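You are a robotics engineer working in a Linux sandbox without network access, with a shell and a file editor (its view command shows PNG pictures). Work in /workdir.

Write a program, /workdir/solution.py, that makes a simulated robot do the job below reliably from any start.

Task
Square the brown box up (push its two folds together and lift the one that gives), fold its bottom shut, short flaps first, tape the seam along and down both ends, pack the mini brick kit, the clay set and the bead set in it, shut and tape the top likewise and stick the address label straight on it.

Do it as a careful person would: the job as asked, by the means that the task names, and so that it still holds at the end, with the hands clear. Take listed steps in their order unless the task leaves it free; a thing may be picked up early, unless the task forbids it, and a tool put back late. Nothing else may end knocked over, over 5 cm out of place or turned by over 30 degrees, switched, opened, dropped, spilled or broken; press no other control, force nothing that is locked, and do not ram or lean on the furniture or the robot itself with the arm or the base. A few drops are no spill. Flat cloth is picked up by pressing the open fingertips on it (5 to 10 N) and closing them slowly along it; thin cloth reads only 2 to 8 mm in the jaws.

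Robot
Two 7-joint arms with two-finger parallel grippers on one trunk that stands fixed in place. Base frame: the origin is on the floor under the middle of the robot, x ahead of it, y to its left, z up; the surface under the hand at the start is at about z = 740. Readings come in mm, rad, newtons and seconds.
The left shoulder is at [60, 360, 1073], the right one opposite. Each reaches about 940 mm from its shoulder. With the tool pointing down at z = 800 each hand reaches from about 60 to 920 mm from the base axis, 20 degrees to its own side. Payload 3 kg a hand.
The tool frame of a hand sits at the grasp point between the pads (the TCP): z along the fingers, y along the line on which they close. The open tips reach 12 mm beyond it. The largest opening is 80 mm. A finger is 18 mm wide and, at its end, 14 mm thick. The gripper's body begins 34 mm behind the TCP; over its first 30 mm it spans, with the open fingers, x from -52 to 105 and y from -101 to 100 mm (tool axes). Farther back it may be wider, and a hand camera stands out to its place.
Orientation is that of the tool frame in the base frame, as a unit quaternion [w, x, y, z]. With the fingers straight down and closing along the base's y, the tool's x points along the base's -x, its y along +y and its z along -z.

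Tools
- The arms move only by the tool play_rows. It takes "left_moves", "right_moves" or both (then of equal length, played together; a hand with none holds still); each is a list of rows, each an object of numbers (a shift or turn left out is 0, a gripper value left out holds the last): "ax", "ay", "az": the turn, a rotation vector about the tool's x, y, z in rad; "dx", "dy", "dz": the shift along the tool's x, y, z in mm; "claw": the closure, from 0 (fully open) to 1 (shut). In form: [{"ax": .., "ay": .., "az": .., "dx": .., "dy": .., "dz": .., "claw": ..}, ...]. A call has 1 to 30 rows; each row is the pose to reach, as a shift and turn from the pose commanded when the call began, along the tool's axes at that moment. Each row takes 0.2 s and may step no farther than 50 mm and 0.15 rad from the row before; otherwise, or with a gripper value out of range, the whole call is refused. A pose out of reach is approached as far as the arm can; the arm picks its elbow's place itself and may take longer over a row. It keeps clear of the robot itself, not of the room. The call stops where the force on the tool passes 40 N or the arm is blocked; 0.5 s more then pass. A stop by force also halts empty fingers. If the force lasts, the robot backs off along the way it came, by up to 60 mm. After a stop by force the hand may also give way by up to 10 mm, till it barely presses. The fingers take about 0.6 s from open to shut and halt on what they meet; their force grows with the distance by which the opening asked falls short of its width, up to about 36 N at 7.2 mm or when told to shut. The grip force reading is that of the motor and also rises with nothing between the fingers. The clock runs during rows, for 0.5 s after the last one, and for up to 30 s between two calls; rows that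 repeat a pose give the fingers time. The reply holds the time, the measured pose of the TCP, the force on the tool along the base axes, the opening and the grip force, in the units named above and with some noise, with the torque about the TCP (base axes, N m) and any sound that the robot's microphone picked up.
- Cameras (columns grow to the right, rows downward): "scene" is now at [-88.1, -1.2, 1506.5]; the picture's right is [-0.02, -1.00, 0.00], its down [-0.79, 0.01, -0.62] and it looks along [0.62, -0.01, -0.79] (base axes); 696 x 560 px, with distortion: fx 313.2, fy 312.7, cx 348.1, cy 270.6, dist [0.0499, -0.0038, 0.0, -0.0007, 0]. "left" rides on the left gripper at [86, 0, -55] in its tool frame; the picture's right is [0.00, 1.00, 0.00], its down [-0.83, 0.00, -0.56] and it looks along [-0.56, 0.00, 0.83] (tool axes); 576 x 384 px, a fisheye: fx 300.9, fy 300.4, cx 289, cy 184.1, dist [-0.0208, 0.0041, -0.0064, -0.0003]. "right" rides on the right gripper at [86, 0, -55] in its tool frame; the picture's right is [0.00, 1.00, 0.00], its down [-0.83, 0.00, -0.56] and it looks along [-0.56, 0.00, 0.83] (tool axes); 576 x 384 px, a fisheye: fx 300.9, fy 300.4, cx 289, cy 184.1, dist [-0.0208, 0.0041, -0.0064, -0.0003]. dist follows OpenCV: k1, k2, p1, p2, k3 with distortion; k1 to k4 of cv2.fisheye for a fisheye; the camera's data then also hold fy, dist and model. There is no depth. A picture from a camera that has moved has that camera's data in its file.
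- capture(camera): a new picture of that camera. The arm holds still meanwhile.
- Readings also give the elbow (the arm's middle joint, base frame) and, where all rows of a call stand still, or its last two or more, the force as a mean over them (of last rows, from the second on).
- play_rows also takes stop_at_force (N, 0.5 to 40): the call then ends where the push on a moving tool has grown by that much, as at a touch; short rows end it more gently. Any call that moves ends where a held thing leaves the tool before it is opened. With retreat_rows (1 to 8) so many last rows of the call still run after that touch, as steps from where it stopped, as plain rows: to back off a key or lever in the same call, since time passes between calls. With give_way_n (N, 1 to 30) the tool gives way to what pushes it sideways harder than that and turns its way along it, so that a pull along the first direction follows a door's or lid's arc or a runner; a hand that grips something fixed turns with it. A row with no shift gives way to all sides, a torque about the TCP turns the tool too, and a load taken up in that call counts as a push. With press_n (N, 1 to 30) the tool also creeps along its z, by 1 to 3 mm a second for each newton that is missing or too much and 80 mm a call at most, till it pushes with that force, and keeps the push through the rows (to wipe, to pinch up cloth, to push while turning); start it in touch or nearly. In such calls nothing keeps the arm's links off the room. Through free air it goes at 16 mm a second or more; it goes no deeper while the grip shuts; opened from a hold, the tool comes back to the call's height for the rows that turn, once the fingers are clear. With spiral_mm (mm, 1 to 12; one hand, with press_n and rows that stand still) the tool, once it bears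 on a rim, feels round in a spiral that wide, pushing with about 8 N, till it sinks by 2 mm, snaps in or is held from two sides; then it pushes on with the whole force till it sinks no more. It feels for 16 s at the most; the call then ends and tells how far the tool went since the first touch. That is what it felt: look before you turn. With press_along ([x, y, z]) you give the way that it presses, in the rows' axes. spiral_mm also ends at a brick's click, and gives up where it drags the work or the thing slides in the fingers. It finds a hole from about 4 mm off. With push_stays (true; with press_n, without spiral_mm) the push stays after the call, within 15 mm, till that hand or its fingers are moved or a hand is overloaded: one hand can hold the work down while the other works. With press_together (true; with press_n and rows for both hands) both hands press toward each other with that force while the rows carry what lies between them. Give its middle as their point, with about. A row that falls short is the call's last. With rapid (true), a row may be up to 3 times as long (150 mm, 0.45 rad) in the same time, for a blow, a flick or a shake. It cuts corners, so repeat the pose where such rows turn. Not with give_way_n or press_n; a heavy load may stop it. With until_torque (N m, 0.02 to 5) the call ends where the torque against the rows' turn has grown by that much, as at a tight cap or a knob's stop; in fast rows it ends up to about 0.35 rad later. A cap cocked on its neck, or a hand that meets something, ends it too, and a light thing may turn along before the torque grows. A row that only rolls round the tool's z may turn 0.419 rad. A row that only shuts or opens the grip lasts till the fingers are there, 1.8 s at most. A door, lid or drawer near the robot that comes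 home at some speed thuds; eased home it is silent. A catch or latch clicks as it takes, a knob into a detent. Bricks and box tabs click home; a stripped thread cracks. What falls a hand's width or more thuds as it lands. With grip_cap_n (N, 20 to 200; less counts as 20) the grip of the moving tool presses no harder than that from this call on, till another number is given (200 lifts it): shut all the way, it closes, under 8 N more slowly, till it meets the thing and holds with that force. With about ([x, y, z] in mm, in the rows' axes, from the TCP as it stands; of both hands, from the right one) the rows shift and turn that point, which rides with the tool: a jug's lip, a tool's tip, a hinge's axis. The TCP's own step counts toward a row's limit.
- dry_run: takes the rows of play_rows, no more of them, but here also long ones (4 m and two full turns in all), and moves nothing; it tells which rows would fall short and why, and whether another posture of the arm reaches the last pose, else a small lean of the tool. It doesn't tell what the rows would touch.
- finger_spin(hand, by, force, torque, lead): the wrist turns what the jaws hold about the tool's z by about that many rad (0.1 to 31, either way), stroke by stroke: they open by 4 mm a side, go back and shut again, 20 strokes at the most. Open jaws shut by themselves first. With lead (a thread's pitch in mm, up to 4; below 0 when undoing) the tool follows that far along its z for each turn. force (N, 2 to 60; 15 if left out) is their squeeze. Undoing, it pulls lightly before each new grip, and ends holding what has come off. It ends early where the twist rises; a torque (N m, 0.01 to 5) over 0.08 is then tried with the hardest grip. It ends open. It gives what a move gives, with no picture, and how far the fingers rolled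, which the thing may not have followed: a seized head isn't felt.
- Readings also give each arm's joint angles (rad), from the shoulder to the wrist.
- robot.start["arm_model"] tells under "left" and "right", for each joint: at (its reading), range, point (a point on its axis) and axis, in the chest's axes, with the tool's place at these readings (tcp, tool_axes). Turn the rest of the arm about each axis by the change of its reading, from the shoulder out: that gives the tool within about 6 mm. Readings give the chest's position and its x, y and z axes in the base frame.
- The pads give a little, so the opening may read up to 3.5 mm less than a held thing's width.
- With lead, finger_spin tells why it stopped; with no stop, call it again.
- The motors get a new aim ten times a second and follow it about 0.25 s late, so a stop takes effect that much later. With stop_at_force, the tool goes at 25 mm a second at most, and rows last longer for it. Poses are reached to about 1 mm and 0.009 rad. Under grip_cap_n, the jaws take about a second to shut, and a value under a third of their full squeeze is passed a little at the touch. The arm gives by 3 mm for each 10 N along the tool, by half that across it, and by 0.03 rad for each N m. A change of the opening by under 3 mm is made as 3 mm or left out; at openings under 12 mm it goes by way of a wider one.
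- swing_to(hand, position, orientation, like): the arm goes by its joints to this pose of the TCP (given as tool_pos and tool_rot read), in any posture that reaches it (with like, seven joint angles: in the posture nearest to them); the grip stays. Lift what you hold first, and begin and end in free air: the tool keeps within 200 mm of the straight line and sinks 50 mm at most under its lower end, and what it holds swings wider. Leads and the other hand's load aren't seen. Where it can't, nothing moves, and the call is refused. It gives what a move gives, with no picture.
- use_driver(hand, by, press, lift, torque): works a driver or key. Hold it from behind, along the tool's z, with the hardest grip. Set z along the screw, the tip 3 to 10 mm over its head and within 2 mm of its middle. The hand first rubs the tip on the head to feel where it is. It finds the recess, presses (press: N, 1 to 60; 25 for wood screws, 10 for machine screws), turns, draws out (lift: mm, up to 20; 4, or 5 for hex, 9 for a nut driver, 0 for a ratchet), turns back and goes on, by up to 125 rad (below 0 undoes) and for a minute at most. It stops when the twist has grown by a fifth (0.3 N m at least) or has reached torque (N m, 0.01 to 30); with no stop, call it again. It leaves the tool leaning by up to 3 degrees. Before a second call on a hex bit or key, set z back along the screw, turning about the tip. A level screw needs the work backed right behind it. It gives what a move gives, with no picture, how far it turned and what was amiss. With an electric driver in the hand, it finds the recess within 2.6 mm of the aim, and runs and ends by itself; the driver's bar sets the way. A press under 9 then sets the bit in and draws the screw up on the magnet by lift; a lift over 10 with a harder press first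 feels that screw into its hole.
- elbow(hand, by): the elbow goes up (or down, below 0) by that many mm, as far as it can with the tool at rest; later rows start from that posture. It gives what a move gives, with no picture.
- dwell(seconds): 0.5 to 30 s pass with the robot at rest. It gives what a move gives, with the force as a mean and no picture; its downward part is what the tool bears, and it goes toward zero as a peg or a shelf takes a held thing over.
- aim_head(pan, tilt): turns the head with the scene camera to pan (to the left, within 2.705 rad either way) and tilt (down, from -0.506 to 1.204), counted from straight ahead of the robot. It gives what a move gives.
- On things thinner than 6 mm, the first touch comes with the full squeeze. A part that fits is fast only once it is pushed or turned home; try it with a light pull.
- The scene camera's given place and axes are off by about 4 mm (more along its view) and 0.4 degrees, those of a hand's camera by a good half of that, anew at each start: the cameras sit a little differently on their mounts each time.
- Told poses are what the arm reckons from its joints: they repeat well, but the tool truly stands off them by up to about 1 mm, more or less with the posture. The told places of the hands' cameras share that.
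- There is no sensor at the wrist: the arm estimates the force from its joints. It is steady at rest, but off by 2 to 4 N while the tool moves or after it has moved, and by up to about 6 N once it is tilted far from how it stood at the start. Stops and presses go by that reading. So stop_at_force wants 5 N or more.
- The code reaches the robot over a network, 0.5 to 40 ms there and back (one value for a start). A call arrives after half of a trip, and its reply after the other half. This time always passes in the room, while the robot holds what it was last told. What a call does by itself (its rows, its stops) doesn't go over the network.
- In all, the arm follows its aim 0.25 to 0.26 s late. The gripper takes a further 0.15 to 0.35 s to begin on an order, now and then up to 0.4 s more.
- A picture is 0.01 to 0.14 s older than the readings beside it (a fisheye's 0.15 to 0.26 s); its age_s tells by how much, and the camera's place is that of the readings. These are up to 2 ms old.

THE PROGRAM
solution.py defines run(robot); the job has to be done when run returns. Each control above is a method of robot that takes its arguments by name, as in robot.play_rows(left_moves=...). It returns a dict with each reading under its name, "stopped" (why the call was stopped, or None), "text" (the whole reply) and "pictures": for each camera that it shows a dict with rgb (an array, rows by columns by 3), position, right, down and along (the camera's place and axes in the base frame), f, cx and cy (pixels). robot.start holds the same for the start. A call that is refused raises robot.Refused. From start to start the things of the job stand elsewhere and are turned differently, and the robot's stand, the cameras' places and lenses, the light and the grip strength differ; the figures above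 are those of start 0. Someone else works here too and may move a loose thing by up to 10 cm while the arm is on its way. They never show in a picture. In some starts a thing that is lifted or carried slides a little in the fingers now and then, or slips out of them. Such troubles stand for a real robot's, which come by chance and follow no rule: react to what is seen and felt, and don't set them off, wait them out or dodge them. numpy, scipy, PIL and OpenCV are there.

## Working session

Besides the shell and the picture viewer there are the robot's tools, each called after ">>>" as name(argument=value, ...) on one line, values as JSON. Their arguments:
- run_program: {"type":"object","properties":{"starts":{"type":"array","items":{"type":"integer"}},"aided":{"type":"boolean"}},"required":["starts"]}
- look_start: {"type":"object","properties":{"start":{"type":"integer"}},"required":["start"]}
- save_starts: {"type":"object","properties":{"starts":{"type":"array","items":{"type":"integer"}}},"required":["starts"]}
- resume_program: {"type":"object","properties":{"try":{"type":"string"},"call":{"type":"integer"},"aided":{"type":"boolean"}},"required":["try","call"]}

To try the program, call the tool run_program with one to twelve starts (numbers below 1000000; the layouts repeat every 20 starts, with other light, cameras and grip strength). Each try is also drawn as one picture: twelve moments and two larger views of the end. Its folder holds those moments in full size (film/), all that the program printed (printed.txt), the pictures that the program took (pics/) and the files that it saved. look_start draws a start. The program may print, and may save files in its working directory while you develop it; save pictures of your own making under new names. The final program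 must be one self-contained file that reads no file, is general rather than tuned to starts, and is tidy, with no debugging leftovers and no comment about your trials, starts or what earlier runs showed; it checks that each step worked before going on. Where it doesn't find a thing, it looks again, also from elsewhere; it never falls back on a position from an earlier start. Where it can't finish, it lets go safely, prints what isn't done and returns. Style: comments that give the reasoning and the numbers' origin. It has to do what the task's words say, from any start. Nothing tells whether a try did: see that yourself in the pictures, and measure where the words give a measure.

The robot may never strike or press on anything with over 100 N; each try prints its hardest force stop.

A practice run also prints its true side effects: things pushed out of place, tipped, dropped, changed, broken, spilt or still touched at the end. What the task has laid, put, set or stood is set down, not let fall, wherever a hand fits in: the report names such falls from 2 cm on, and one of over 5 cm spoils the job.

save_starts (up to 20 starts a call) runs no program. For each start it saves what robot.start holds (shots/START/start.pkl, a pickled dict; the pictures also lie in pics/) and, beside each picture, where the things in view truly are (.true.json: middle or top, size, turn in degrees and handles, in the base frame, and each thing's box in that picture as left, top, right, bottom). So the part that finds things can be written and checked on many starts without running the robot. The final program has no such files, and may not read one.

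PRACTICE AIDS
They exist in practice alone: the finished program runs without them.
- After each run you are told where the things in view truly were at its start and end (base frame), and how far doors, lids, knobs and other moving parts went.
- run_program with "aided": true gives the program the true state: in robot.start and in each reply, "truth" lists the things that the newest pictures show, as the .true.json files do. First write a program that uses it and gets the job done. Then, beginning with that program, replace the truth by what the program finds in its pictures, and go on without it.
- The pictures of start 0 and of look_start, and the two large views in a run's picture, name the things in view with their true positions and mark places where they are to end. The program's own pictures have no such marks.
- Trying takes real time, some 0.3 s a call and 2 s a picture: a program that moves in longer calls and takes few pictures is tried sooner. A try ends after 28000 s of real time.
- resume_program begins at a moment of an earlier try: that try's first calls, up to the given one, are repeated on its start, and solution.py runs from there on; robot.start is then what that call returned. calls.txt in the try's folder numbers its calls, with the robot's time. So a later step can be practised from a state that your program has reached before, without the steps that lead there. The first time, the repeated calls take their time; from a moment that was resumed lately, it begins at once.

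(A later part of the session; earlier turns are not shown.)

```bash
cd /workdir; ls dev; cat dev/lib.py; cat dev/core.py dev/cal.py dev/t1.py; cat dev/mk.sh dev/show.sh dev/mont.py
```

```text
base0.py
cal.py
col.py
core.py
crop.py
e1.py
e10.py
e11.py
e2.py
e3.py
e4.py
e5.py
e6.py
e7.py
e8.py
e9.py
kin.py
kin2.py
lay.py
layouts.pkl
lib.py
log.txt
maps.py
mk.sh
mont.py
show.sh
study.py
study2.py
study3.py
t1.py
tools.py
import math, time
import numpy as np, cv2
from scipy.spatial.transform import Rotation as Rot
LOG=open('log.txt','w')
def print(*a):
    LOG.write(' '.join(str(x) for x in a)+'\n'); LOG.flush()
np.set_printoptions(suppress=True,precision=1,linewidth=200)
rad=math.radians
X,Y,Z=np.eye(3)
def V(*a): return np.array(a,float)
def unit(v):
    v=np.asarray(v,float); return v/np.linalg.norm(v)
def q2R(q): return Rot.from_quat([q[1],q[2],q[3],q[0]]).as_matrix()
def R2q(R):
    q=Rot.from_matrix(R).as_quat(); return [float(q[3]),float(q[0]),float(q[1]),float(q[2])]
def frame(z,x):
    z=unit(z); x=np.asarray(x,float); x=unit(x-z*(x@z)); return np.column_stack([x,np.cross(z,x),z])
def turn(axis,deg): return Rot.from_rotvec(unit(axis)*rad(deg)).as_matrix()
def rotvec(R): return Rot.from_matrix(R).as_rotvec()
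DOWN=frame([0,0,-1],[-1,0,0])
CAMP=np.array([86,0,-55.]); CAMR=np.column_stack([[0,1,0],unit([-.8269,0,-.5624]),unit([-.5624,0,.8269])])
def lookpose(eye,target,camside):
    eye=np.array(eye,float); along=unit(np.array(target,float)-eye); down=-np.asarray(camside,float); down=unit(down-along*(down@along))
    C=np.column_stack([np.cross(down,along),down,along]); R=C@CAMR.T
    return eye-R@CAMP,R
def project(pic,P):
    P=np.asarray(P,float); d=P-np.array(pic['position']); x,y,z=d@np.array(pic['right']),d@np.array(pic['down']),d@np.array(pic['along'])
    k=pic['dist']
    if pic['model']=='fisheye':
        r=np.hypot(x,y)+1e-9; t=np.arctan2(r,z); t2=t*t; s=t*(1+t2*(k[0]+t2*(k[1]+t2*(k[2]+t2*k[3]))))/r; u,v=x*s,y*s
    else:
        z=np.maximum(z,1e-3); x,y=x/z,y/z; r2=x*x+y*y; s=1+r2*(k[0]+r2*(k[1]+r2*k[4]))
        u=x*s+2*k[2]*x*y+k[3]*(r2+2*x*x); v=y*s+k[2]*(r2+2*y*y)+2*k[3]*x*y
    return np.stack([pic['f']*u+pic['cx'],pic['fy']*v+pic['cy']],-1)
def rays(pic,uv):
    uv=np.asarray(uv,float).reshape(-1,2); k=np.array(pic['dist'],float)
    if pic['model']=='fisheye':
        u=(uv[:,0]-pic['cx'])/pic['f']; v=(uv[:,1]-pic['cy'])/pic['fy']; r=np.hypot(u,v)+1e-9; t=r.copy()
        for _ in range(8):
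            t2=t*t; t=r/(1+t2*(k[0]+t2*(k[1]+t2*(k[2]+t2*k[3]))))
        d=np.stack([u/r*np.sin(t),v/r*np.sin(t),np.cos(t)],-1)
    else:
        K=np.array([[pic['f'],0,pic['cx']],[0,pic['fy'],pic['cy']],[0,0,1]]); n=cv2.undistortPoints(uv[:,None],K,k)[:,0]
        d=np.c_[n,np.ones(len(n))]; d/=np.linalg.norm(d,axis=1)[:,None]
    return d@np.array([pic['right'],pic['down'],pic['along']])
def between(a,b,step,dang):
    (p0,R0),(p1,R1)=a[:2],b[:2]; w=rotvec(R0.T@R1)
    n=max(1,math.ceil(np.linalg.norm(p1-p0)/step-1e-6),math.ceil(np.linalg.norm(w)/dang-1e-6))
    return n,w
class Rig:
    def __init__(s,robot):
        s.r=robot; s.last=robot.start; s.cmd={h:s.pose(h) for h in('left','right')}; s.T={}; s.note(robot.start); s.calls=0
    def note(s,r):
        for t in r.get('truth',[]) or []: s.T[t['name']]=t
    def pose(s,h): return np.array(s.last[h+'_tool_pos']),q2R(s.last[h+'_tool_rot'])
    def force(s,h): return np.array(s.last[h+'_ft_force'])
    def width(s,h): return s.last[h+'_grip_width']
    def path(s,step=45,dang=.13,claws=None,**kw):
        """left=[(p,R),...], right=[...]: waypoints, matched one to one"""
        ways={h:[(np.array(w[0],float),w[1])+tuple(w[2:]) for w in kw.pop(h)] for h in('left','right') if h in kw}
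        rows={h:[] for h in ways}; at={h:s.cmd[h] for h in ways}
        for i in range(len(next(iter(ways.values())))):
            seg={h:between(at[h],ways[h][i],step,dang) for h in ways}; n=max(v[0] for v in seg.values())
            for h in ways:
                w=ways[h][i]
                for j in range(1,n+1):
                    f=j/n; rows[h].append((at[h][0]+(w[0]-at[h][0])*f,at[h][1]@Rot.from_rotvec(seg[h][1]*f).as_matrix(),w[2] if len(w)>2 else None))
                at[h]=w
        N=len(next(iter(rows.values())))
        for i in range(0,N,30):
            args={}
            for h in rows:
                p0,R0=s.cmd[h]; L=[]
                for p,R,c in rows[h][i:i+30]:
                    row=dict(zip(('dx','dy','dz','ax','ay','az'),map(float,np.r_[R0.T@(p-p0),rotvec(R0.T@R)])))
                    if c is not None: row['claw']=float(c)
                    L.append(row)
                args[h+'_moves']=L
            s.last=s.r.play_rows(**args,**kw); s.note(s.last); s.calls+=1
            odd=s.last['stopped'] or 'press_n' in kw or 'give_way_n' in kw
            for h in rows:
                s.cmd[h]=rows[h][i:i+30][-1][:2]; p,R=s.pose(h)
                if odd or np.linalg.norm(p-s.cmd[h][0])>14 or np.linalg.norm(rotvec(R.T@s.cmd[h][1]))>.12:
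                    if not odd: print('   SHORT',h,p-s.cmd[h][0],np.linalg.norm(rotvec(R.T@s.cmd[h][1])),s.last[h+'_joint angles'])
                    s.cmd[h]=(p,R)
            ex=[l for l in s.last['text'].split('\n') if not l.startswith(('clock','left_','right_','chest','head','left joints','right joints','truth'))]
            ex=[l[:110] for l in ex if not l.startswith('stops so far')]
            if ex: print('   #',s.calls,ex)
            if s.last['stopped']: break
        return s.last['stopped']
    def go(s,h,p=None,R=None,claw=None,**kw):
        p=s.cmd[h][0] if p is None else p; R=s.cmd[h][1] if R is None else R
        return s.path(**{h:[(p,R,claw)]},**kw)
    def by(s,h,d,**kw): return s.go(h,s.cmd[h][0]+d,**kw)
    def grip(s,h,claw,**kw): return s.path(**{h:[s.cmd[h]+(claw,)]*2},**kw)
    def swing(s,h,p,R,**kw):
        try:
            s.last=s.r.swing_to(hand=h,position=[float(x) for x in p],orientation=R2q(R),**kw); s.note(s.last); s.cmd[h]=(np.array(p,float),R); s.calls+=1; return True
        except s.r.Refused as e: print('refused',e); return False
    def dwell(s,t): s.last=s.r.dwell(seconds=t); s.note(s.last); s.calls+=1
    def cap(s,c):
        r=s.r.capture(camera=c); s.note(r); s.calls+=1; return r['pictures'][c]
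    def say(s,tag=''):
        o=f"[{s.calls}] t={s.last['clock']} {tag}"
        for h in('left','right'):
            p,R=s.pose(h); o+=f" | {h[0]} p{p.round().astype(int)} F{s.force(h)} w{s.width(h)}"
        print(o)
        b=s.T.get('brown box')
        if b: print('      box',b['centre'],b['yaw'],b['tilt'],' '.join(f"{''.join(w[0] for w in n.split()[2:])}={t['now']:.0f}" for n,t in sorted(s.T.items()) if 'now' in t))
def lean(d,t):  # fingers down, leaning t deg toward horizontal direction d, camera behind
    return frame(-Z*math.cos(rad(t))+d*math.sin(rad(t)),-d)
EDGE=V(-9,0,12)
def at(P,R,pt=EDGE): return (P-R@pt,R)
def cosd(a): return math.cos(rad(a))
def sind(a): return math.sin(rad(a))
def torque(g,h): return np.array(g.last[h+'_wrist_torque'])
def gunpose(roller,T,N,al,inhand):
    gx=-(T*cosd(al)+N*sind(al)); gy=-T*sind(al)+N*cosd(al); gz=np.cross(gx,gy)
    R=np.column_stack([-gx,gy,-gz]); return roller-R@inhand,R
def boxframe(g):
    T=g.T; c=lambda n:V(*T[n]['centre'])
    f,b,l,r=c('brown box'),c('brown box back wall'),c('brown box left wall'),c('brown box right wall')
    u=unit(l-r); w=unit(b-f-u*((b-f)@u)); return (l+r)/2,u,np.cross(u,w),w
def quarter(g,mid,u,dest,dest_u,sign=1,start=-45,beta=42,lift=260,half=123.5,claw=.62):
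    """clamp the end walls at mid, turn by sign*90 about u, bring mid to dest"""
    def hands(m,u,ang,gap):
        Rr=turn(u,ang); return {h:at(m+s*u*(half+gap),Rr@lean(-s*u,90-beta)) for h,s in(('left',1),('right',-1))}
    def run(L,**kw): return g.path(left=[x['left']+(claw,) for x in L],right=[x['right']+(claw,) for x in L],**kw)
    a0=start*sign; a1=a0+90*sign
    hi=max(g.cmd['left'][0][2],g.cmd['right'][0][2],mid[2]+150)
    run([hands(V(mid[0],mid[1],hi),u,a0,45),hands(mid+Z*30,u,a0,25)]); run([hands(mid,u,a0,6)],step=15); g.dwell(.5)
    f0=(g.force('left')-g.force('right'))@u/2; gap=6
    while gap>-12:
        gap-=2 ; run([hands(mid,u,a0,gap)]); f=(g.force('left')-g.force('right'))@u/2-f0
        if f>8: break
    g.say(f'clamped gap {gap} f {f:.1f}')
    up=V(mid[0],mid[1],740+lift); up2=V(dest[0],dest[1],740+lift)
    run([hands(up,u,a0,gap)],step=20); g.say('lifted')
    run([hands(up+(up2-up)*t,unit(u+(dest_u-u)*t),a0+(a1-a0)*t,gap) for t in np.linspace(0,1,16)[1:]],dang=.14); g.say('turned'); g.cap('scene')
    run([hands(dest+Z*15,dest_u,a1,gap)],step=20); f0=(g.force('left')+g.force('right'))[2]
    for z in np.arange(6,-8,-2.):
        run([hands(dest+Z*z,dest_u,a1,gap)],step=3); f=(g.force('left')+g.force('right'))[2]-f0
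        if f>7: break
    g.say(f'down {z} {f:.1f}')
    run([hands(dest+Z*(z+1),dest_u,a1,3),hands(dest+Z*(z+1),dest_u,a1,20)],step=4); run([hands(dest+Z*150,dest_u,0,70)]); g.say('free')
def joints(g): print('      q',*(np.array2string(V(*g.last[h+'_joint angles']),precision=2) for h in('left','right')))
def gunpose2(roller,T,N,al,inhand,G):
    """inhand: roller from TCP in gun axes; G: tool axes in gun axes"""
    gx=-(T*cosd(al)+N*sind(al)); gy=-T*sind(al)+N*cosd(al); Rg=np.column_stack([gx,gy,np.cross(gx,gy)])
    return roller-Rg@inhand,Rg@G
import glob,json,pickle,sys,os
for f in sorted(glob.glob('/workdir/src/[1-9]_*.py')): exec(compile(open(f).read(),f,'exec'))
np.set_printoptions(suppress=True,precision=1,linewidth=200)
def load(f):
    f=f[:-4] if f.endswith('.png') else f
    p=json.load(open(f+'.json')); p['rgb']=cv2.imread(f+'.png')[...,::-1].copy(); return p
def truths(n):
    T={}
    for f in glob.glob(f'/workdir/shots/{n}/pics/*.true.json'):
        for t in json.load(open(f))['things']: T[t['name']]=t
    return T
def tile(ims,cols):
    H=max(i.shape[0] for i in ims);W=max(i.shape[1] for i in ims)
    ims=[np.pad(i,((0,H-i.shape[0]+2),(0,W-i.shape[1]+2),(0,0))) for i in ims]
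    while len(ims)%cols: ims.append(np.zeros_like(ims[0]))
    return np.vstack([np.hstack(ims[i:i+cols]) for i in range(0,len(ims),cols)])
def show(view,shapes=(),mask=None):
    h=view.hsv.copy(); h[...,0]%=360; im=np.clip(cv2.cvtColor(h,cv2.COLOR_HSV2BGR)*130,0,255).astype(np.uint8); im[~view.valid]//=3
    if mask is not None:
        cv2.drawContours(im,cv2.findContours(mask.astype(np.uint8),cv2.RETR_LIST,cv2.CHAIN_APPROX_NONE)[0],-1,(255,255,0),1)
    for parts in shapes:
        w,n=outline(view,parts)
        for p in view.pixels(w@np.vstack(parts)): cv2.circle(im,tuple(np.round(p*4).astype(int).tolist()),3,(0,255,255),-1,shift=2)
    return im
exec(open('/workdir/dev/core.py').read())
def q2R(q): return Rotation.from_quat([q[1],q[2],q[3],q[0]]).as_matrix()
def startviews(n):
    BASES=[vec(60,y,z) for y in(360,-360) for z in(780,870,960)]
    S=pickle.load(open(f'/workdir/shots/{n}/start.pkl','rb')); arms={h:Arm(S,h) for h in HANDS}; out={}
    for c,p in S['pictures'].items():
        C,Rr=list(BASES),[100]*6
        for h in HANDS:
            q=np.array([S[h+'_joint angles']]); cs,rs=arms[h].balls(q)
            if c!=h: C+=list(cs[0]); Rr+=list(rs+8)
            pos,R=np.array(S[h+'_tool_pos']),q2R(S[h+'_tool_rot']); w=S[h+'_grip_width']/2
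            for s in(1,-1):
                for b in((0,w+7,4,17),(0,w+13,-12,19),(0,w+17,-27,21)): C.append(pos+R@vec(0,s*b[1],b[2])); Rr.append(b[3])
            for y in range(-90,91,20): C.append(pos+R@vec(0,y,-63)); Rr.append(40)
        out[c]=View(p,(C,Rr))
    return out
if __name__=='__main__':
    ims=[]
    for n in(2,8,14,3,17):
        Vs=startviews(n); T=truths(n); g=T['red tape gun']; pl=(*g['centre'][:2],g['yaw'])
        def shape(x): return placed([brick((x[3],x[4]),(x[5],x[6]),(x[7],x[8])),drum(34,7.5,x[9],(x[10]-1,x[10]))],x[:3])
        vs=[Vs['right'],Vs['scene']]; ms=[v.mask('red') for v in vs]
        ms=[cv2.morphologyEx(m,cv2.MORPH_CLOSE,np.ones((3,3),np.uint8)) for m in ms]
        x,s,u=fit(vs,ms,shape,[*pl,-153,-28,-27,-7,12,46,35,56],[2,2,.5,10,10,5,5,5,5,10,3]); print(n,x-np.r_[pl,np.zeros(8)],round(s,2))
        if n in(2,8): ims.append(show(vs[0],[shape(x)],ms[0])[60:460,60:780])
    for n in(2,9,13,15,16,18,6):
        Vs=startviews(n); T=truths(n); g=T['box leaflet']; pl=(*g['centre'][:2],g['yaw']+90)
        def shape(x): return placed([np.array([(x[3]+d*sind(x[4])+t,y,d*cosd(x[4])) for d in(0,x[5]) for y in(-210,210) for t in(0,2)])],x[:3])
        vs=list(Vs.values()); ms=[cv2.morphologyEx(v.mask('white')|v.mask('brown'),cv2.MORPH_CLOSE,np.ones((3,3),np.uint8)) for v in vs]
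        x,s,u=fit(vs,ms,shape,[*pl,-96,27,297],[1,2,.5,20,10,20]); print(n,x-np.r_[pl,np.zeros(3)],round(s,2))
        if n in(9,15): ims.append(show(Vs['scene'],[shape(x)],Vs['scene'].mask('white'))[60:460,60:780])
    cv2.imwrite('/workdir/m.png',tile(ims,2))
exec(open('/workdir/dev/cal.py').read().split("if __name__")[0])
import time
ims=[]; L={}
for n in range(20):
    t0=time.time(); Vs=startviews(n); T=truths(n); vs=list(Vs.values()); o=f'{n:2d}'
    th={'brown box':Thing('flat','brown',[brick((-205,205),(-137,137),(0,9))]),'mini brick kit':set_of('brick kit'),'clay set':set_of('clay set'),'bead set':set_of('bead set'),'address label':Label(),'red tape gun':Thing('gun','red',GUN_RED,GUN_BODY),'box leaflet':Leaflet()}
    for k,t in th.items():
        ok=t.find(vs); g=T.get(k)
        if not ok: o+=f' | {k[-5:]} NONE'; continue
        if g is None: o+=f' | ({t.place[0]:.0f},{t.place[1]:.0f},{t.place[2]:.0f})'; continue
        c=vec(*g['centre'][:2],g['yaw'])
        if k=='brown box': c[:2]+=85*heading(c[2])[:2]
        if k=='box leaflet': c[2]+=90; c[:2]-=92*heading(c[2])[:2]
        if k=='address label': c[2]+=90
        e=t.place-c; o+=f' | {e[0]:4.1f} {e[1]:4.1f} {wrap(e[2],180):4.1f}'
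    e=table_edge(Vs['scene']); print(o,f'edge {e[0][0]:.0f} {yaw_of(e[1]):.0f}',f'{time.time()-t0:.1f}s'); L[n]=({t.name:t.place for t in th.values()},e)
    im=show(Vs['scene'],[placed(t.shape,t.place) for t in th.values() if t.place is not None]); p=Vs['scene'].pixels(np.array([e[0]+s*500*np.cross(Z,e[1]) for s in(1,-1)])).astype(int); cv2.line(im,tuple(p[0].tolist()),tuple(p[1].tolist()),(0,0,255)); ims.append(im[120:400,230:630])
pickle.dump(L,open('/workdir/dev/layouts.pkl','wb')); cv2.imwrite('/workdir/m.png',tile(ims,4))
#!/bin/bash
cd /workdir; cat dev/lib.py "$@" > solution.py; date +%T
#!/bin/bash
# show.sh [scale] [cols]: log and montage of the last run
cd /workdir; date +%T; D=$(ls -d runs/* | tail -1); echo $D; cat $D/log.txt $D/*/log.txt 2>/dev/null | cut -c1-230; tail -5 $D/printed.txt
F=$(ls $D/pics/*.png | grep -v /000_); [ -n "$F" ] && python3 dev/mont.py m.png ${2:-3} ${1:-0.8} $F
import sys,cv2,numpy as np
# mont.py out cols scale [rot] files...
out,cols,sc=sys.argv[1],int(sys.argv[2]),float(sys.argv[3]); fs=sys.argv[4:]
rot=fs[0]=='rot'
if rot: fs=fs[1:]
ims=[]
for f in fs:
    im=cv2.imread(f)
    if rot: im=im[::-1,::-1].copy()
    im=cv2.resize(im,None,fx=sc,fy=sc,interpolation=cv2.INTER_CUBIC if sc>1 else cv2.INTER_AREA)
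    cv2.putText(im,f.split('/')[-1],(3,14),0,.5,(0,255,255),1); ims.append(im)
H=max(i.shape[0] for i in ims);W=max(i.shape[1] for i in ims)
ims=[np.pad(i,((0,H-i.shape[0]),(0,W-i.shape[1]),(0,0))) for i in ims]
while len(ims)%cols: ims.append(np.zeros_like(ims[0]))
cv2.imwrite(out,np.vstack([np.hstack(ims[i:i+cols]) for i in range(0,len(ims),cols)]))
```

```bash
cd /workdir; cat dev/maps.py; cat log.txt | head -50; ls runs/019_start7; cat runs/019_start7/calls.txt | head -100
```

```text
exec(open('/workdir/dev/core.py').read())
S=pickle.load(open('/workdir/shots/7/start.pkl','rb')); arms={h:Arm(S,h) for h in HANDS}
def cands(h,path,k=8):
    a=arms[h]; q=a.postures(path[0],48)
    if not len(q): return []
    e,Q=a.follow(q,path); return [(e[i],Q[:,i]) for i in np.argsort(-e)[:k]]
def ease(paths): return min((cands(h,p) or [(-1,0)])[0][0] for h,p in paths.items())
def tape(box):
    R=cands('right',tape_sketch(box),12); L=cands('left',[over_seam(box,90)],10); best=-1
    for e,Q in R:
        B=arms['right'].balls(Q); p,Rt,_,_=arms['right'].forward(Q); n=int(len(Q)*.4)
        end=p[:,None]+np.einsum('nij,kj->nki',Rt,np.array([[95,0,0],[50,0,0.]]))
        own=gap_between((B[0][:,:10],B[1][:10]),(end,np.array([22,22]))).min()
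        for el,Ql in L:
            A=arms['left'].balls(Ql[-1:]); g=gap_between((B[0][:n],B[1]),A).min()
            best=max(best,min(e,el,own/150,g/200))
    return best
if __name__=='__main__':
  what=sys.argv[1]
  for psi in eval(sys.argv[2]):
    print(what,psi)
    for x in(400,440,480,520,560):
        o=f' {x}'
        for y in(-60,-120,-180,-240,-300):
            pl=(x,y,psi); D,U,Ly=Box(pl,180),Box(pl,0),Box(pl,90)
            if what=='W':
                fl=lambda b:min(ease(both(short_flaps(b,[(-20,120),(-8,55),(37,0)]))),ease(both(long_flaps(b,[(-50,110),(-6,55),(42,0)]))))
                r=(tape(D),tape(U),fl(D),ease(both(Carry(D,Ly,70).arrive())))
            else: r=(ease(Carry(Ly,U,65).whole()),ease(both(Carry(Ly,D,-20).arrive())),ease(Carry(U,U,40).whole()))
            o+=' |'+' '.join(f'{max(0,int(v*100)):2d}' for v in r)
        print(o,flush=True)
calls.txt
film
film.png
log.txt
pics
printed.txt
solution.py
1 3.1 s play_rows
2 6.6 s play_rows
3 7.3 s play_rows
4 8.1 s play_rows
5 8.8 s play_rows
6 9.5 s play_rows
7 11.2 s play_rows
8 12.9 s play_rows
9 14.6 s play_rows
10 15.3 s play_rows
11 16.0 s play_rows
12 16.7 s play_rows
13 17.4 s play_rows
14 18.1 s play_rows
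15 18.8 s play_rows
16 19.5 s play_rows
17 21.8 s play_rows
18 23.9 s play_rows
19 26.0 s play_rows
20 27.1 s play_rows
21 29.2 s play_rows
22 30.3 s play_rows
23 31.8 s play_rows
24 32.5 s play_rows
25 33.2 s play_rows
26 34.0 s play_rows
27 36.0 s play_rows
28 37.4 s play_rows
29 38.6 s play_rows
30 39.8 s play_rows
31 40.9 s play_rows
32 42.0 s play_rows
33 43.1 s play_rows
34 44.2 s play_rows
35 45.3 s play_rows
36 46.4 s play_rows
37 47.8 s play_rows
38 47.8 s capture
39 50.3 s play_rows
40 53.4 s play_rows
41 55.9 s dwell
42 55.9 s capture
43 55.9 s capture
44 56.9 s play_rows
45 61.6 s play_rows
46 62.7 s play_rows
47 63.8 s dwell
48 64.5 s play_rows
49 65.2 s play_rows
50 65.9 s play_rows
51 66.6 s play_rows
52 67.3 s play_rows
53 69.2 s play_rows
54 72.8 s play_rows
55 72.8 s capture
56 74.3 s play_rows
57 75.4 s play_rows
58 76.1 s play_rows
59 76.8 s play_rows
60 77.5 s play_rows
61 78.3 s play_rows
62 79.0 s play_rows
63 79.7 s play_rows
64 81.6 s play_rows
65 83.5 s play_rows
66 83.5 s capture
67 83.5 s capture
68 86.8 s play_rows
69 89.8 s play_rows
70 93.4 s play_rows
71 94.7 s play_rows
72 96.0 s play_rows
73 97.2 s play_rows
74 98.3 s play_rows
75 99.4 s play_rows
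76 100.5 s play_rows
77 103.2 s play_rows
78 104.7 s dwell
79 104.7 s capture
80 106.2 s play_rows
81 107.4 s play_rows
82 108.3 s play_rows
83 109.1 s play_rows
84 110.1 s play_rows
85 112.0 s play_rows
86 113.3 s play_rows
87 114.6 s play_rows
88 116.1 s play_rows
89 119.2 s play_rows
90 122.9 s play_rows
91 126.8 s play_rows
92 128.5 s play_rows
93 130.6 s play_rows
94 156.1 s dwell
95 157.8 s play_rows
96 157.8 s capture
97 163.3 s dwell
```

```bash
cd /workdir; for i in 5 6 7 8 9 10 11; do echo "=== e$i"; cat dev/e$i.py; done
```

```text
=== e5
def run(robot):
    g=Rig(robot)
    def say(t): g.say(t); print('      tq',np.array2string(torque(g,'right'),precision=2),g.last['right_finger_force'],g.T.get('red tape gun',{}).get('centre'))
    IH=V(-186.5,-33.5,0)
    for al,y in((38,-400),(90,-340),(122,-280)):
        P=lambda x,z:gunpose(V(x,y,z),-X,Z,al,IH)
        g.path(right=[P(560,800)]); g.path(right=[P(560,772)],step=10); f0=g.force('right'); z=772
        while z>735:
            z-=4; g.path(right=[P(560,z)]); 
            if g.force('right')[2]-f0[2]>15: break
        g.dwell(1); say(f'pressed {z}')
        g.path(right=[P(450,z)],step=6); say('110')
        g.path(right=[P(430,z+60)],step=8); say('lifted'); g.cap('scene')
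=== e6
def run(robot):
    g=Rig(robot); g.cap('scene'); g.say()
    c,u,v,w=boxframe(g); print(c,u,v,w)
    g.by('right',V(0,-60,60))
    quarter(g,c+w*45-v*20+u*-2.7,u,V(470+45,-190,740+157),Y)
    g.cap('scene'); g.say()
    print(g.last['left_joint angles'],g.last['right_joint angles'])
=== e7
def run(robot):
    g=Rig(robot); g.cap('scene'); g.say()
    c,u,v,w=boxframe(g); print(c,u,v,w)
    hz=c[2]+47
    def tips(a,b): # inward, up of the inner finger's outer edge
        return {h:(V(c[0],c[1],hz+b+12)+s*Y*(123.5-a+54),DOWN,0) for h,s in(('left',1),('right',-1))}
    def run(L,**kw): return g.path(left=[tips(*x)['left'] for x in L],right=[tips(*x)['right'] for x in L],**kw)
    run([(-20,130),(-8,55)]); g.dwell(.5); g.say('ready'); print(g.last['left_joint angles'],g.last['right_joint angles'])
    for P in((8,54),(22,46),(33,30),(37,12),(37,0)):
        run([P],step=5); g.dwell(.5); g.say(f'{P}')
    run([(30,70)],step=10); g.dwell(1); g.say('released from 90'); g.cap('scene')
    run([(37,0)],step=10)
    for P in((35,-12),(33,-24),(30,-30),(26,-33),(22,-35)):
        run([P],step=5); g.dwell(.5); g.say(f'{P}')
        if g.force('left')[2]>20: break
    run([(30,0),(30,70)],step=10); g.dwell(1); g.say('released'); g.cap('scene')
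    run([(-20,130)]); g.dwell(10); g.say('later')
=== e8
def run(robot):
    g=Rig(robot); g.cap('scene'); g.say()
    c,u,v,w=boxframe(g); print(c,u,v,w); hz=c[2]+51
    def tip(s,a,b,t=20): return at(c+s*w*(88.5-a)+Z*(51+b),lean(-s*w,t))+(0.2,)
    def run(L,**kw): return g.path(left=[tip(1,*x) for x in L],right=[tip(-1,*x) for x in L],**kw)
    g.go('left',V(520,-50,1100),turn(Z,-90)@DOWN)
    run([(-25,130),(-6,60)]); g.dwell(.5); g.say('ready'); joints(g)
    for P in((10,57),(28,46),(42,25),(46,8),(46,1)):
        run([P],step=5); g.say(f'{P}')
    g.cap('scene')
    run([(44,20),(20,55),(-20,130)],step=10); g.say('released')
    c,u,v,w=boxframe(g)
    RL=lean(-u,0)
    G=V(479,-596,769); Rg=turn(Z,10); W=lambda x,y,z:G+Rg@V(x,y,z); GR=DOWN@turn(Z,180)@turn(Y,30)
    g.path(left=[(c+u*70+Z*190,RL,0)],right=[(V(420,-480,1050),turn(Z,90)@DOWN,.4)])
    g.go('left',c+u*70+Z*110,step=20);g.say(); g.go('left',c+u*70+Z*70,step=6); g.say()
    for i in range(8):
        g.by('left',V(0,0,-2)); g.say()
        if g.force('left')[2]>26: break
    g.path(right=[(W(-90,-17,140),Rg@GR,.4)])
    g.path(right=[(W(-65,-17,40),Rg@GR,.4),(W(-45,-17,6),Rg@GR,.4)],step=15); g.say('at handle'); joints(g)
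    g.grip('right',1); g.by('right',V(0,0,150),step=15); g.say('lift'); g.cap('scene')
    IH=V(186.5,-33.5,-6)
    P=lambda a,b,al:gunpose2(c+u*a+Z*(52.75+b),u,Z,al,IH,GR)
    g.path(right=[P(-170,-50,115)]); g.say('poised'); joints(g); g.cap('scene'); g.cap('left'); g.cap('right')
=== e9
def run(robot):
    g=Rig(robot); c=V(478.5,-175.5,876); u=Y
    G=V(479,-596,769); Rg=turn(Z,10); W=lambda x,y,z:G+Rg@V(x,y,z); GR=DOWN@turn(Z,180)@turn(Y,30)
    g.swing('right',W(-90,-17,140),Rg@GR,like=[-.4,.2,-.2,2.45,1.6,.4,.6]); joints(g)
    g.path(right=[(W(-65,-17,40),Rg@GR,.4),(W(-45,-17,6),Rg@GR,.4)],step=15); g.say('at handle'); joints(g)
    g.grip('right',1); g.by('right',V(0,0,200),step=15); g.say('lift')
    IH=V(186.5,-33.5,-6)
    P=lambda a,b,al:gunpose2(c+u*a+Z*(52.75+b),u,Z,al,IH,GR)
    g.path(right=[P(-170,-50,120)]); g.say('poised'); joints(g); g.cap('scene')
    def say(t):
        print(t,'F',g.force('right')-f0,'L',g.force('left'),'tq',np.array2string(torque(g,'right'),precision=2),'w',g.width('right'),'err',g.pose('right')[0]-g.cmd['right'][0])
    g.path(right=[P(-145,-50,120)],step=10); f0=g.force('right'); a=-145
    while a<-120:
        a+=2; g.path(right=[P(a,-50,120)]); say(a)
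        if (g.force('right')-f0)[1]<-6: break
    g.cap('scene')
    for b in(-40,-25,-10,0):
        g.path(right=[P(a,b,120)],step=5); say(f'b {b}')
    g.cap('scene')
    r=-123.5-a
    for t in(30,60,90):
        g.path(right=[P(-123.5-r*cosd(t),r*sind(t),120)],step=5); say(f'corner {t}')
    for a in(-100,-70,-40):
        g.path(right=[P(a,r,115)],step=8); say(f'a {a}')
    g.cap('scene'); joints(g); g.say()
=== e10
def run(robot):
    g=Rig(robot); c=V(478.5,-175.5,876); u=Y; GR=DOWN@turn(Z,180)@turn(Y,30)
    IH=V(186.5,-33.5,-6); f0=V(0,-1.6,-5)
    P=lambda a,b,al:gunpose2(c+u*a+Z*(52.75+b),u,Z,al,IH,GR)
    def say(t):
        print(t,'F',g.force('right')-f0,'L',g.force('left'),'tq',np.array2string(torque(g,'right'),precision=2),'w',g.width('right'),'err',g.pose('right')[0]-g.cmd['right'][0])
    for t in(30,60,90):
        g.path(right=[P(-123.5-9*cosd(t),11*sind(t),120-t/4)],step=5); say(f'corner {t}')
    b=11
    def roll(a,al):
        nonlocal b
        g.path(right=[P(a,b,al)],step=8); say(f'a {a} b {b:.1f}'); b+=np.clip(((g.force('right')-f0)[2]-7)*.3,-2,2)
    roll(-110,90); roll(-80,90); roll(-50,95)
    g.by('left',V(0,30,30),step=10)
    p,R=lookpose(V(560,170,900),c+u*123+Z*20,-X)
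    g.path(left=[(V(520,100,1050),g.cmd['left'][1])]); g.cap('scene'); g.say()
    g.path(left=[(V(560,330,1000),lean(-Y,20))])
    roll(0,75); roll(50,60); roll(90,50); roll(118,45); g.cap('scene'); g.say(); joints(g)
    for t in(20,45,70,90):
        g.path(right=[P(123.5+11*sind(t),b*cosd(t),40-t/9)],step=5); say(f'corner {t}')
    for b in(-15,-35,-55):
        g.path(right=[P(133,b,30)],step=5); say(f'b {b}')
    g.cap('scene'); g.cap('left'); g.say()
    for al in(40,48,55,62,70):
        g.path(right=[P(136,-56,al)],step=8); say(f'al {al}')
    g.path(right=[P(150,-70,70)],step=5); say('pull'); g.cap('scene'); g.say()
=== e11
def run(robot):
    g=Rig(robot); g.cap('scene')
    c,u,v,w=boxframe(g); hz=c[2]+47
    def say(t):
        T=g.T; print(t,'L',g.force('left'),'R',g.force('right'),T['brown box']['centre'],' '.join(f"{k[0]}={T[f'brown box {k} bottom flap']['now']:.0f}" for k in('back','front','left','right')),T['brown box left wall']['now'])
    def tip(s,a,b,t,e=-9): return at(c+s*w*(86.75-a)+Z*(51+b),lean(-s*w,t),V(e,0,12))+(0.3,)
    def run(L,**kw): return g.path(left=[tip(1,*x) for x in L],right=[tip(-1,*x) for x in L],**kw)
    g.path(left=[(V(480,-50,1080),turn(Z,-90)@DOWN)],right=[(V(430,-330,1080),DOWN)])
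    run([(10,110,0,9),(6,48,0,9)]); say('in')
    for ph in(20,45,70,90,110,130,145):
        run([(-46*sind(ph)+2*cosd(ph),46*cosd(ph)+2*sind(ph),0,9)],step=6); say(f'out {ph}')
        if g.force('right')[2]>22: break
    run([(-30,0,0,9),(-25,60,0,9)],step=10); g.dwell(1); say('released'); g.cap('scene')
    run([(-120,70,15),(-110,-10,15)],step=20); say('outside')
    for ph in(-85,-65,-45,-25,0,25,45):
        r=np.interp(ph,[-85,0],[72,60])
        run([(r*sind(ph)-2,r*cosd(ph),15)],step=8); say(f'back {ph}')
        if ph in(25,): run([(-40,60,15)],step=10); say('   rest'); break
    run([(-30,100,0)])
    g.path(left=[(V(480,-30,1080),turn(Z,-90)@DOWN)],right=[(V(430,-330,1080),DOWN)])
    c,u,v,w=boxframe(g)
    def tips(a,b): return {h:(V(c[0],c[1],hz+b+12)+s*Y*(123.5-a+54),DOWN,0) for h,s in(('left',1),('right',-1))}
    def run2(L,**kw): return g.path(left=[tips(*x)['left'] for x in L],right=[tips(*x)['right'] for x in L],**kw)
    run2([(-20,130),(-8,55)]); run2([(8,54),(22,46),(33,30),(37,12),(37,0),(35,-15)],step=8); say('short')
    run2([(37,0),(37,50)],step=10); say('rest')
    run2([(37,0),(35,-15)],step=10); g.dwell(25); say('held')
    run2([(37,0),(37,50)],step=10); say('rest'); g.cap('scene'); g.dwell(5); say('later')
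```

```bash
cd /workdir; cut -c1-210 runs/019_start7/log.txt | head -90; cat runs/019_start7/printed.txt | tail; cat shots/7/pics/000_scene.true.json | head -c 3500
```

```text
   # 3 ['stopped in row 13 (left hand): the arm was blocked (arm near the other arm); the commanded pose is now the mea']
in L [-0.8 -1.9  1.7] R [-1.5 -0.2  0. ] [384.0, -190.0, 876.0] b=0 f=0 l=0 r=-0 89.6
out 20 L [-8.   0.   6.7] R [ 4.9 -1.9  6.8] [383.0, -191.0, 876.0] b=-15 f=-14 l=0 r=-0 87.3
out 45 L [-7.7  1.8  7. ] R [ 7.6 -2.2  4.5] [384.0, -191.0, 876.0] b=-40 f=-40 l=0 r=-0 87.3
out 70 L [-2.4 -0.8  9.1] R [ 2.  -3.6  7.9] [384.0, -191.0, 876.0] b=-64 f=-65 l=0 r=-0 87.3
out 90 L [ 1.4 -1.6  7.6] R [-2.   0.   6.9] [384.0, -191.0, 876.0] b=-86 f=-86 l=0 r=-0 87.3
out 110 L [ 3.1 -3.7  9.9] R [-5.   1.  10.1] [384.0, -191.0, 876.0] b=-110 f=-115 l=0 r=-0 87.3
out 130 L [ 4.  -2.6  9. ] R [-5.   0.2  7.5] [384.0, -191.0, 876.0] b=-141 f=-145 l=0 r=-0 87.4
out 145 L [ 6.1 -0.9  3. ] R [-5.   0.   5.2] [384.0, -191.0, 876.0] b=-162 f=-165 l=0 r=-0 87.4
released L [-0.2 -1.3  0.6] R [-1.   0.  -1.3] [377.0, -184.0, 876.0] b=-86 f=-89 l=-0 r=0 81.1
   SHORT left [-66.2   0.6  75.4] 0.17378631826113636 [0.522, 1.318, 1.333, 0.41, -1.183, 1.763, -2.203]
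   SHORT right [48.  -0.  76.6] 0.12976816790755785 [0.546, -0.805, 0.099, 2.985, -0.009, 0.85, 0.621]
   # 14 ['left hand out of reach, approached as far as the arm can: row 3 (row 3: the arm is stretched; short by 18.0 mm']
outside L [-0.3 -2.6  1.5] R [-0.4 -1.2  0.3] [377.0, -184.0, 876.0] b=-86 f=-89 l=-0 r=0 81.1
   SHORT left [-29.8   1.5  56.5] 0.16777514690307127 [0.51, 1.311, 1.307, 0.433, -1.148, 1.754, -2.196]
   SHORT right [10.1  0.4 52.9] 0.11564849003111574 [0.471, -0.81, 0.204, 3.005, 0.082, 0.819, 0.565]
   # 15 ['left hand out of reach, approached as far as the arm can: row 1 (row 1: the arm is stretched; short by 5.0 mm ']
back -85 L [-2.5 -0.9  1.2] R [-0.9 -0.5  0.5] [377.0, -184.0, 876.0] b=-86 f=-89 l=-0 r=0 81.1
   SHORT left [-20.6   1.7  33.7] 0.16778610863200347 [0.508, 1.311, 1.306, 0.433, -1.147, 1.756, -2.196]
   SHORT right [ 0.6 -0.4 23.9] 0.09164135630485702 [0.471, -0.813, 0.216, 3.03, 0.079, 0.778, 0.576]
   # 16 ['left hand out of reach, approached as far as the arm can: row 1 (row 1: the arm is stretched; short by 7.0 mm ']
back -65 L [-2.9 -1.   0.2] R [-0.3 -0.6  0.7] [377.0, -184.0, 876.0] b=-86 f=-89 l=-0 r=0 81.1
   SHORT left [-6.   2.5 15. ] 0.15780141011180523 [0.545, 1.293, 1.173, 0.386, -1.021, 1.749, -2.224]
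   # 17 ['left hand out of reach, approached as far as the arm can: row 1 (row 1: the arm is stretched; short by 6.0 mm ']
back -45 L [ 0.  -1.7  0.5] R [-0.7 -0.2  0.2] [377.0, -184.0, 876.0] b=-86 f=-89 l=-0 r=0 81.1
   SHORT left [12.4  2.5  5.7] 0.15170318393288826 [0.552, 1.274, 1.093, 0.387, -0.934, 1.742, -2.229]
   SHORT right [-23.1   0.1  -2.9] 0.06759091460286408 [0.295, -0.813, 0.417, 3.011, 0.271, 0.754, 0.428]
   # 18 ['left hand out of reach, approached as far as the arm can: row 1 (row 1: the arm is stretched; short by 3.0 mm ']
back -25 L [-0.6 -1.1 -0.2] R [-1.9 -0.3 -0.3] [377.0, -184.0, 876.0] b=-86 f=-89 l=-0 r=0 81.1
back 0 L [-1.2 -0.8  0.2] R [-1.4 -1.2 -1. ] [377.0, -184.0, 876.0] b=-86 f=-89 l=-0 r=0 81.1
back 25 L [-0.5 -2.7  1.2] R [-1.4 -0.4  0.6] [377.0, -184.0, 876.0] b=-86 f=-89 l=-0 r=0 81.1
   SHORT left [-31.8  -0.4  -3.2] 0.008321551176174669 [0.536, 1.269, 1.073, 0.424, -0.784, 1.81, -2.197]
   SHORT right [27.3  0.3 -2.3] 0.007422827678454746 [0.216, -0.702, 0.424, 2.967, 0.225, 0.611, 0.405]
   # 21 ['left hand out of reach, approached as far as the arm can: row 4 (row 4: the arm is stretched; short by 5.0 mm ']
   rest L [-1.5 -0.6  0.9] R [ 0.  -0.8 -0.9] [377.0, -184.0, 876.0] b=-86 f=-89 l=-0 r=0 81.1
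   # 25 ['stopped in row 16 (left hand): the force on the tool passed its limit at 40 N (the readings are from after the']
short L [-2.3  2.1  3.7] R [-1.1 -0.4  5.3] [382.0, -185.0, 876.0] b=-86 f=-89 l=77 r=78 82.5
rest L [ 0.2 -1.2  0.9] R [-0.1 -0.8 -0.8] [376.0, -187.0, 876.0] b=-85 f=-89 l=40 r=40 82.5
   # 27 ['stopped in row 7 (left hand): the force on the tool passed its limit at 44 N (the readings are from after the ']
held L [-0.5  0.5  7.3] R [-0.9 -1.   5.3] [381.0, -189.0, 876.0] b=-85 f=-89 l=80 r=80 83.2
rest L [-0.6 -1.7  0.3] R [-0.8 -0.3 -1.1] [376.0, -189.0, 876.0] b=-85 f=-89 l=46 r=46 83.3
later L [-0.3 -1.4 -0.1] R [-1.  -1.1 -0.1] [376.0, -189.0, 876.0] b=-85 f=-89 l=46 r=46 83.3
{"time_s": 0.0, "things": [{"name": "brown box", "centre": [470.0, -155.0, 742.0], "size": [240.0, 101.0, 4.0], "yaw": -90.0, "tilt": 0, "foot_top_z": [740.0, 743.0]}, {"name": "mini brick kit", "centre": [314.0, 197.0, 760.0], "size": [170.0, 56.0, 40.0], "yaw": 87.0, "tilt": 0, "foot_top_z": [740.0, 780.0], "box": [232, 307, 305, 336]}, {"name": "brown box inside", "top": [425.0, -155.0, 828.0], "size": [228.0, 158.0], "yaw": -90.0}, {"name": "clay set", "centre": [426.0, 196.0, 760.0], "size": [150.0, 52.0, 40.0], "yaw": -67.0, "tilt": 0, "foot_top_z": [740.0, 780.0], "box": [245, 266, 305, 305]}, {"name": "bead set", "centre": [692.0, -53.0, 757.0], "size": [130.0, 40.0, 34.0], "yaw": 8.0, "tilt": 0, "foot_top_z": [740.0, 774.0], "box": [352, 202, 371, 237]}, {"name": "address label", "centre": [570.0, 120.0, 815.0], "size": [76.0, 114.0, 0.0], "yaw": -90.0, "tilt": 0, "foot_top_z": [814.0, 816.0], "box": [290, 220, 318, 249]}, {"name": "label feeder", "centre": [596.0, 120.0, 777.0], "size": [120.0, 118.0, 75.0], "yaw": -90.0, "tilt": 0, "foot_top_z": [740.0, 815.0],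 "box": [283, 215, 327, 256]}, {"name": "brown box back top flap", "centre": [564.0, -325.0, 752.0], "handles": [[599.0, -325.0, 752.0]], "moves": "turns", "axis": [0.0, 1.0, 0.0], "pivot": [521.0, -325.0, 752.0], "now": 0.0, "shut_open": [90.0, 0.0], "box": [411, 238, 493, 259]}, {"name": "brown box front top flap", "centre": [564.0, -155.0, 742.0], "handles": [[599.0, -155.0, 742.0]], "moves": "turns", "axis": [0.0, -1.0, 0.0], "pivot": [521.0, -155.0, 742.0], "now": 0.0, "shut_open": [90.0, 0.0], "box": [357, 241, 414, 260]}, {"name": "brown box left top flap", "centre": [560.0, -120.0, 749.0], "handles": [[595.0, -120.0, 749.0]], "moves": "turns", "axis": [0.0, 1.0, -0.03], "pivot": [517.0, -120.0, 749.0], "now": 0.0, "shut_open": [90.0, 0.0], "box": [357, 239, 413, 263]}, {"name": "brown box back wall", "centre": [470.0, -325.0, 752.0], "moves": "turns", "axis": [-1.0, 0.0, 0.0], "pivot": [470.0, -445.0, 750.0], "now": 178.0, "shut_open": [90.0, 0.0], "box": [413, 259, 505, 288]}, {"name": "brown box left wall", "centre": [470.0, -120.0, 749.0], "moves": "turns", "axis": [-1.0, 0.0, 0.0], "pivot": [470.0, -205.0, 750.0], "now": 2.0, "shut_open": [90.0, 0.0], "box": [357, 261, 418, 289]}, {"name": "brown box back bottom flap", "centre": [376.0, -325.0, 752.0], "handles": [[342.0, -364.0, 752.0]], "moves": "turns", "axis": [0.0, -1.0, 0.0], "pivot": [419.0, -325.0, 752.0], "now": 0.0, "shut_open": [90.0, 0.0], "box": [419, 287, 513, 316]}, {"name": "brown box front bottom flap", "centre": [376.0, -155.0, 742.0], "handles": [[341.0, -116.0, 742.0]], "moves": "turns", "axis": [0.0, 1.0, 0.0], "pivot": [419.0, -155.0, 742.0], "now": 0.0, "shut_open": [90.0, 0.0], "box": [359, 290, 448, 317]}, {"name": "brown box left bottom flap", "centre": [380.0, -120.0, 749.0], "handles":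 [[345.0, -147.0, 750.0]], "moves": "turns", "axis": [0.0, -1.0, 0.03], "pivot": [423.0, -120.0, 749.0], "now": 0.0, "shut_open": [90.0, 0.0], "box": [359, 287, 421, 315]}, {"name": "box leaflet", "centre": [869.0, -260.0, 873.0], "size": [420.0, 193.0, 265.0], "yaw": -90.0, "tilt": 0, "foot_top_z": [740.0, 1005.0], "box": [358, 107, 488, 206]}]}
```

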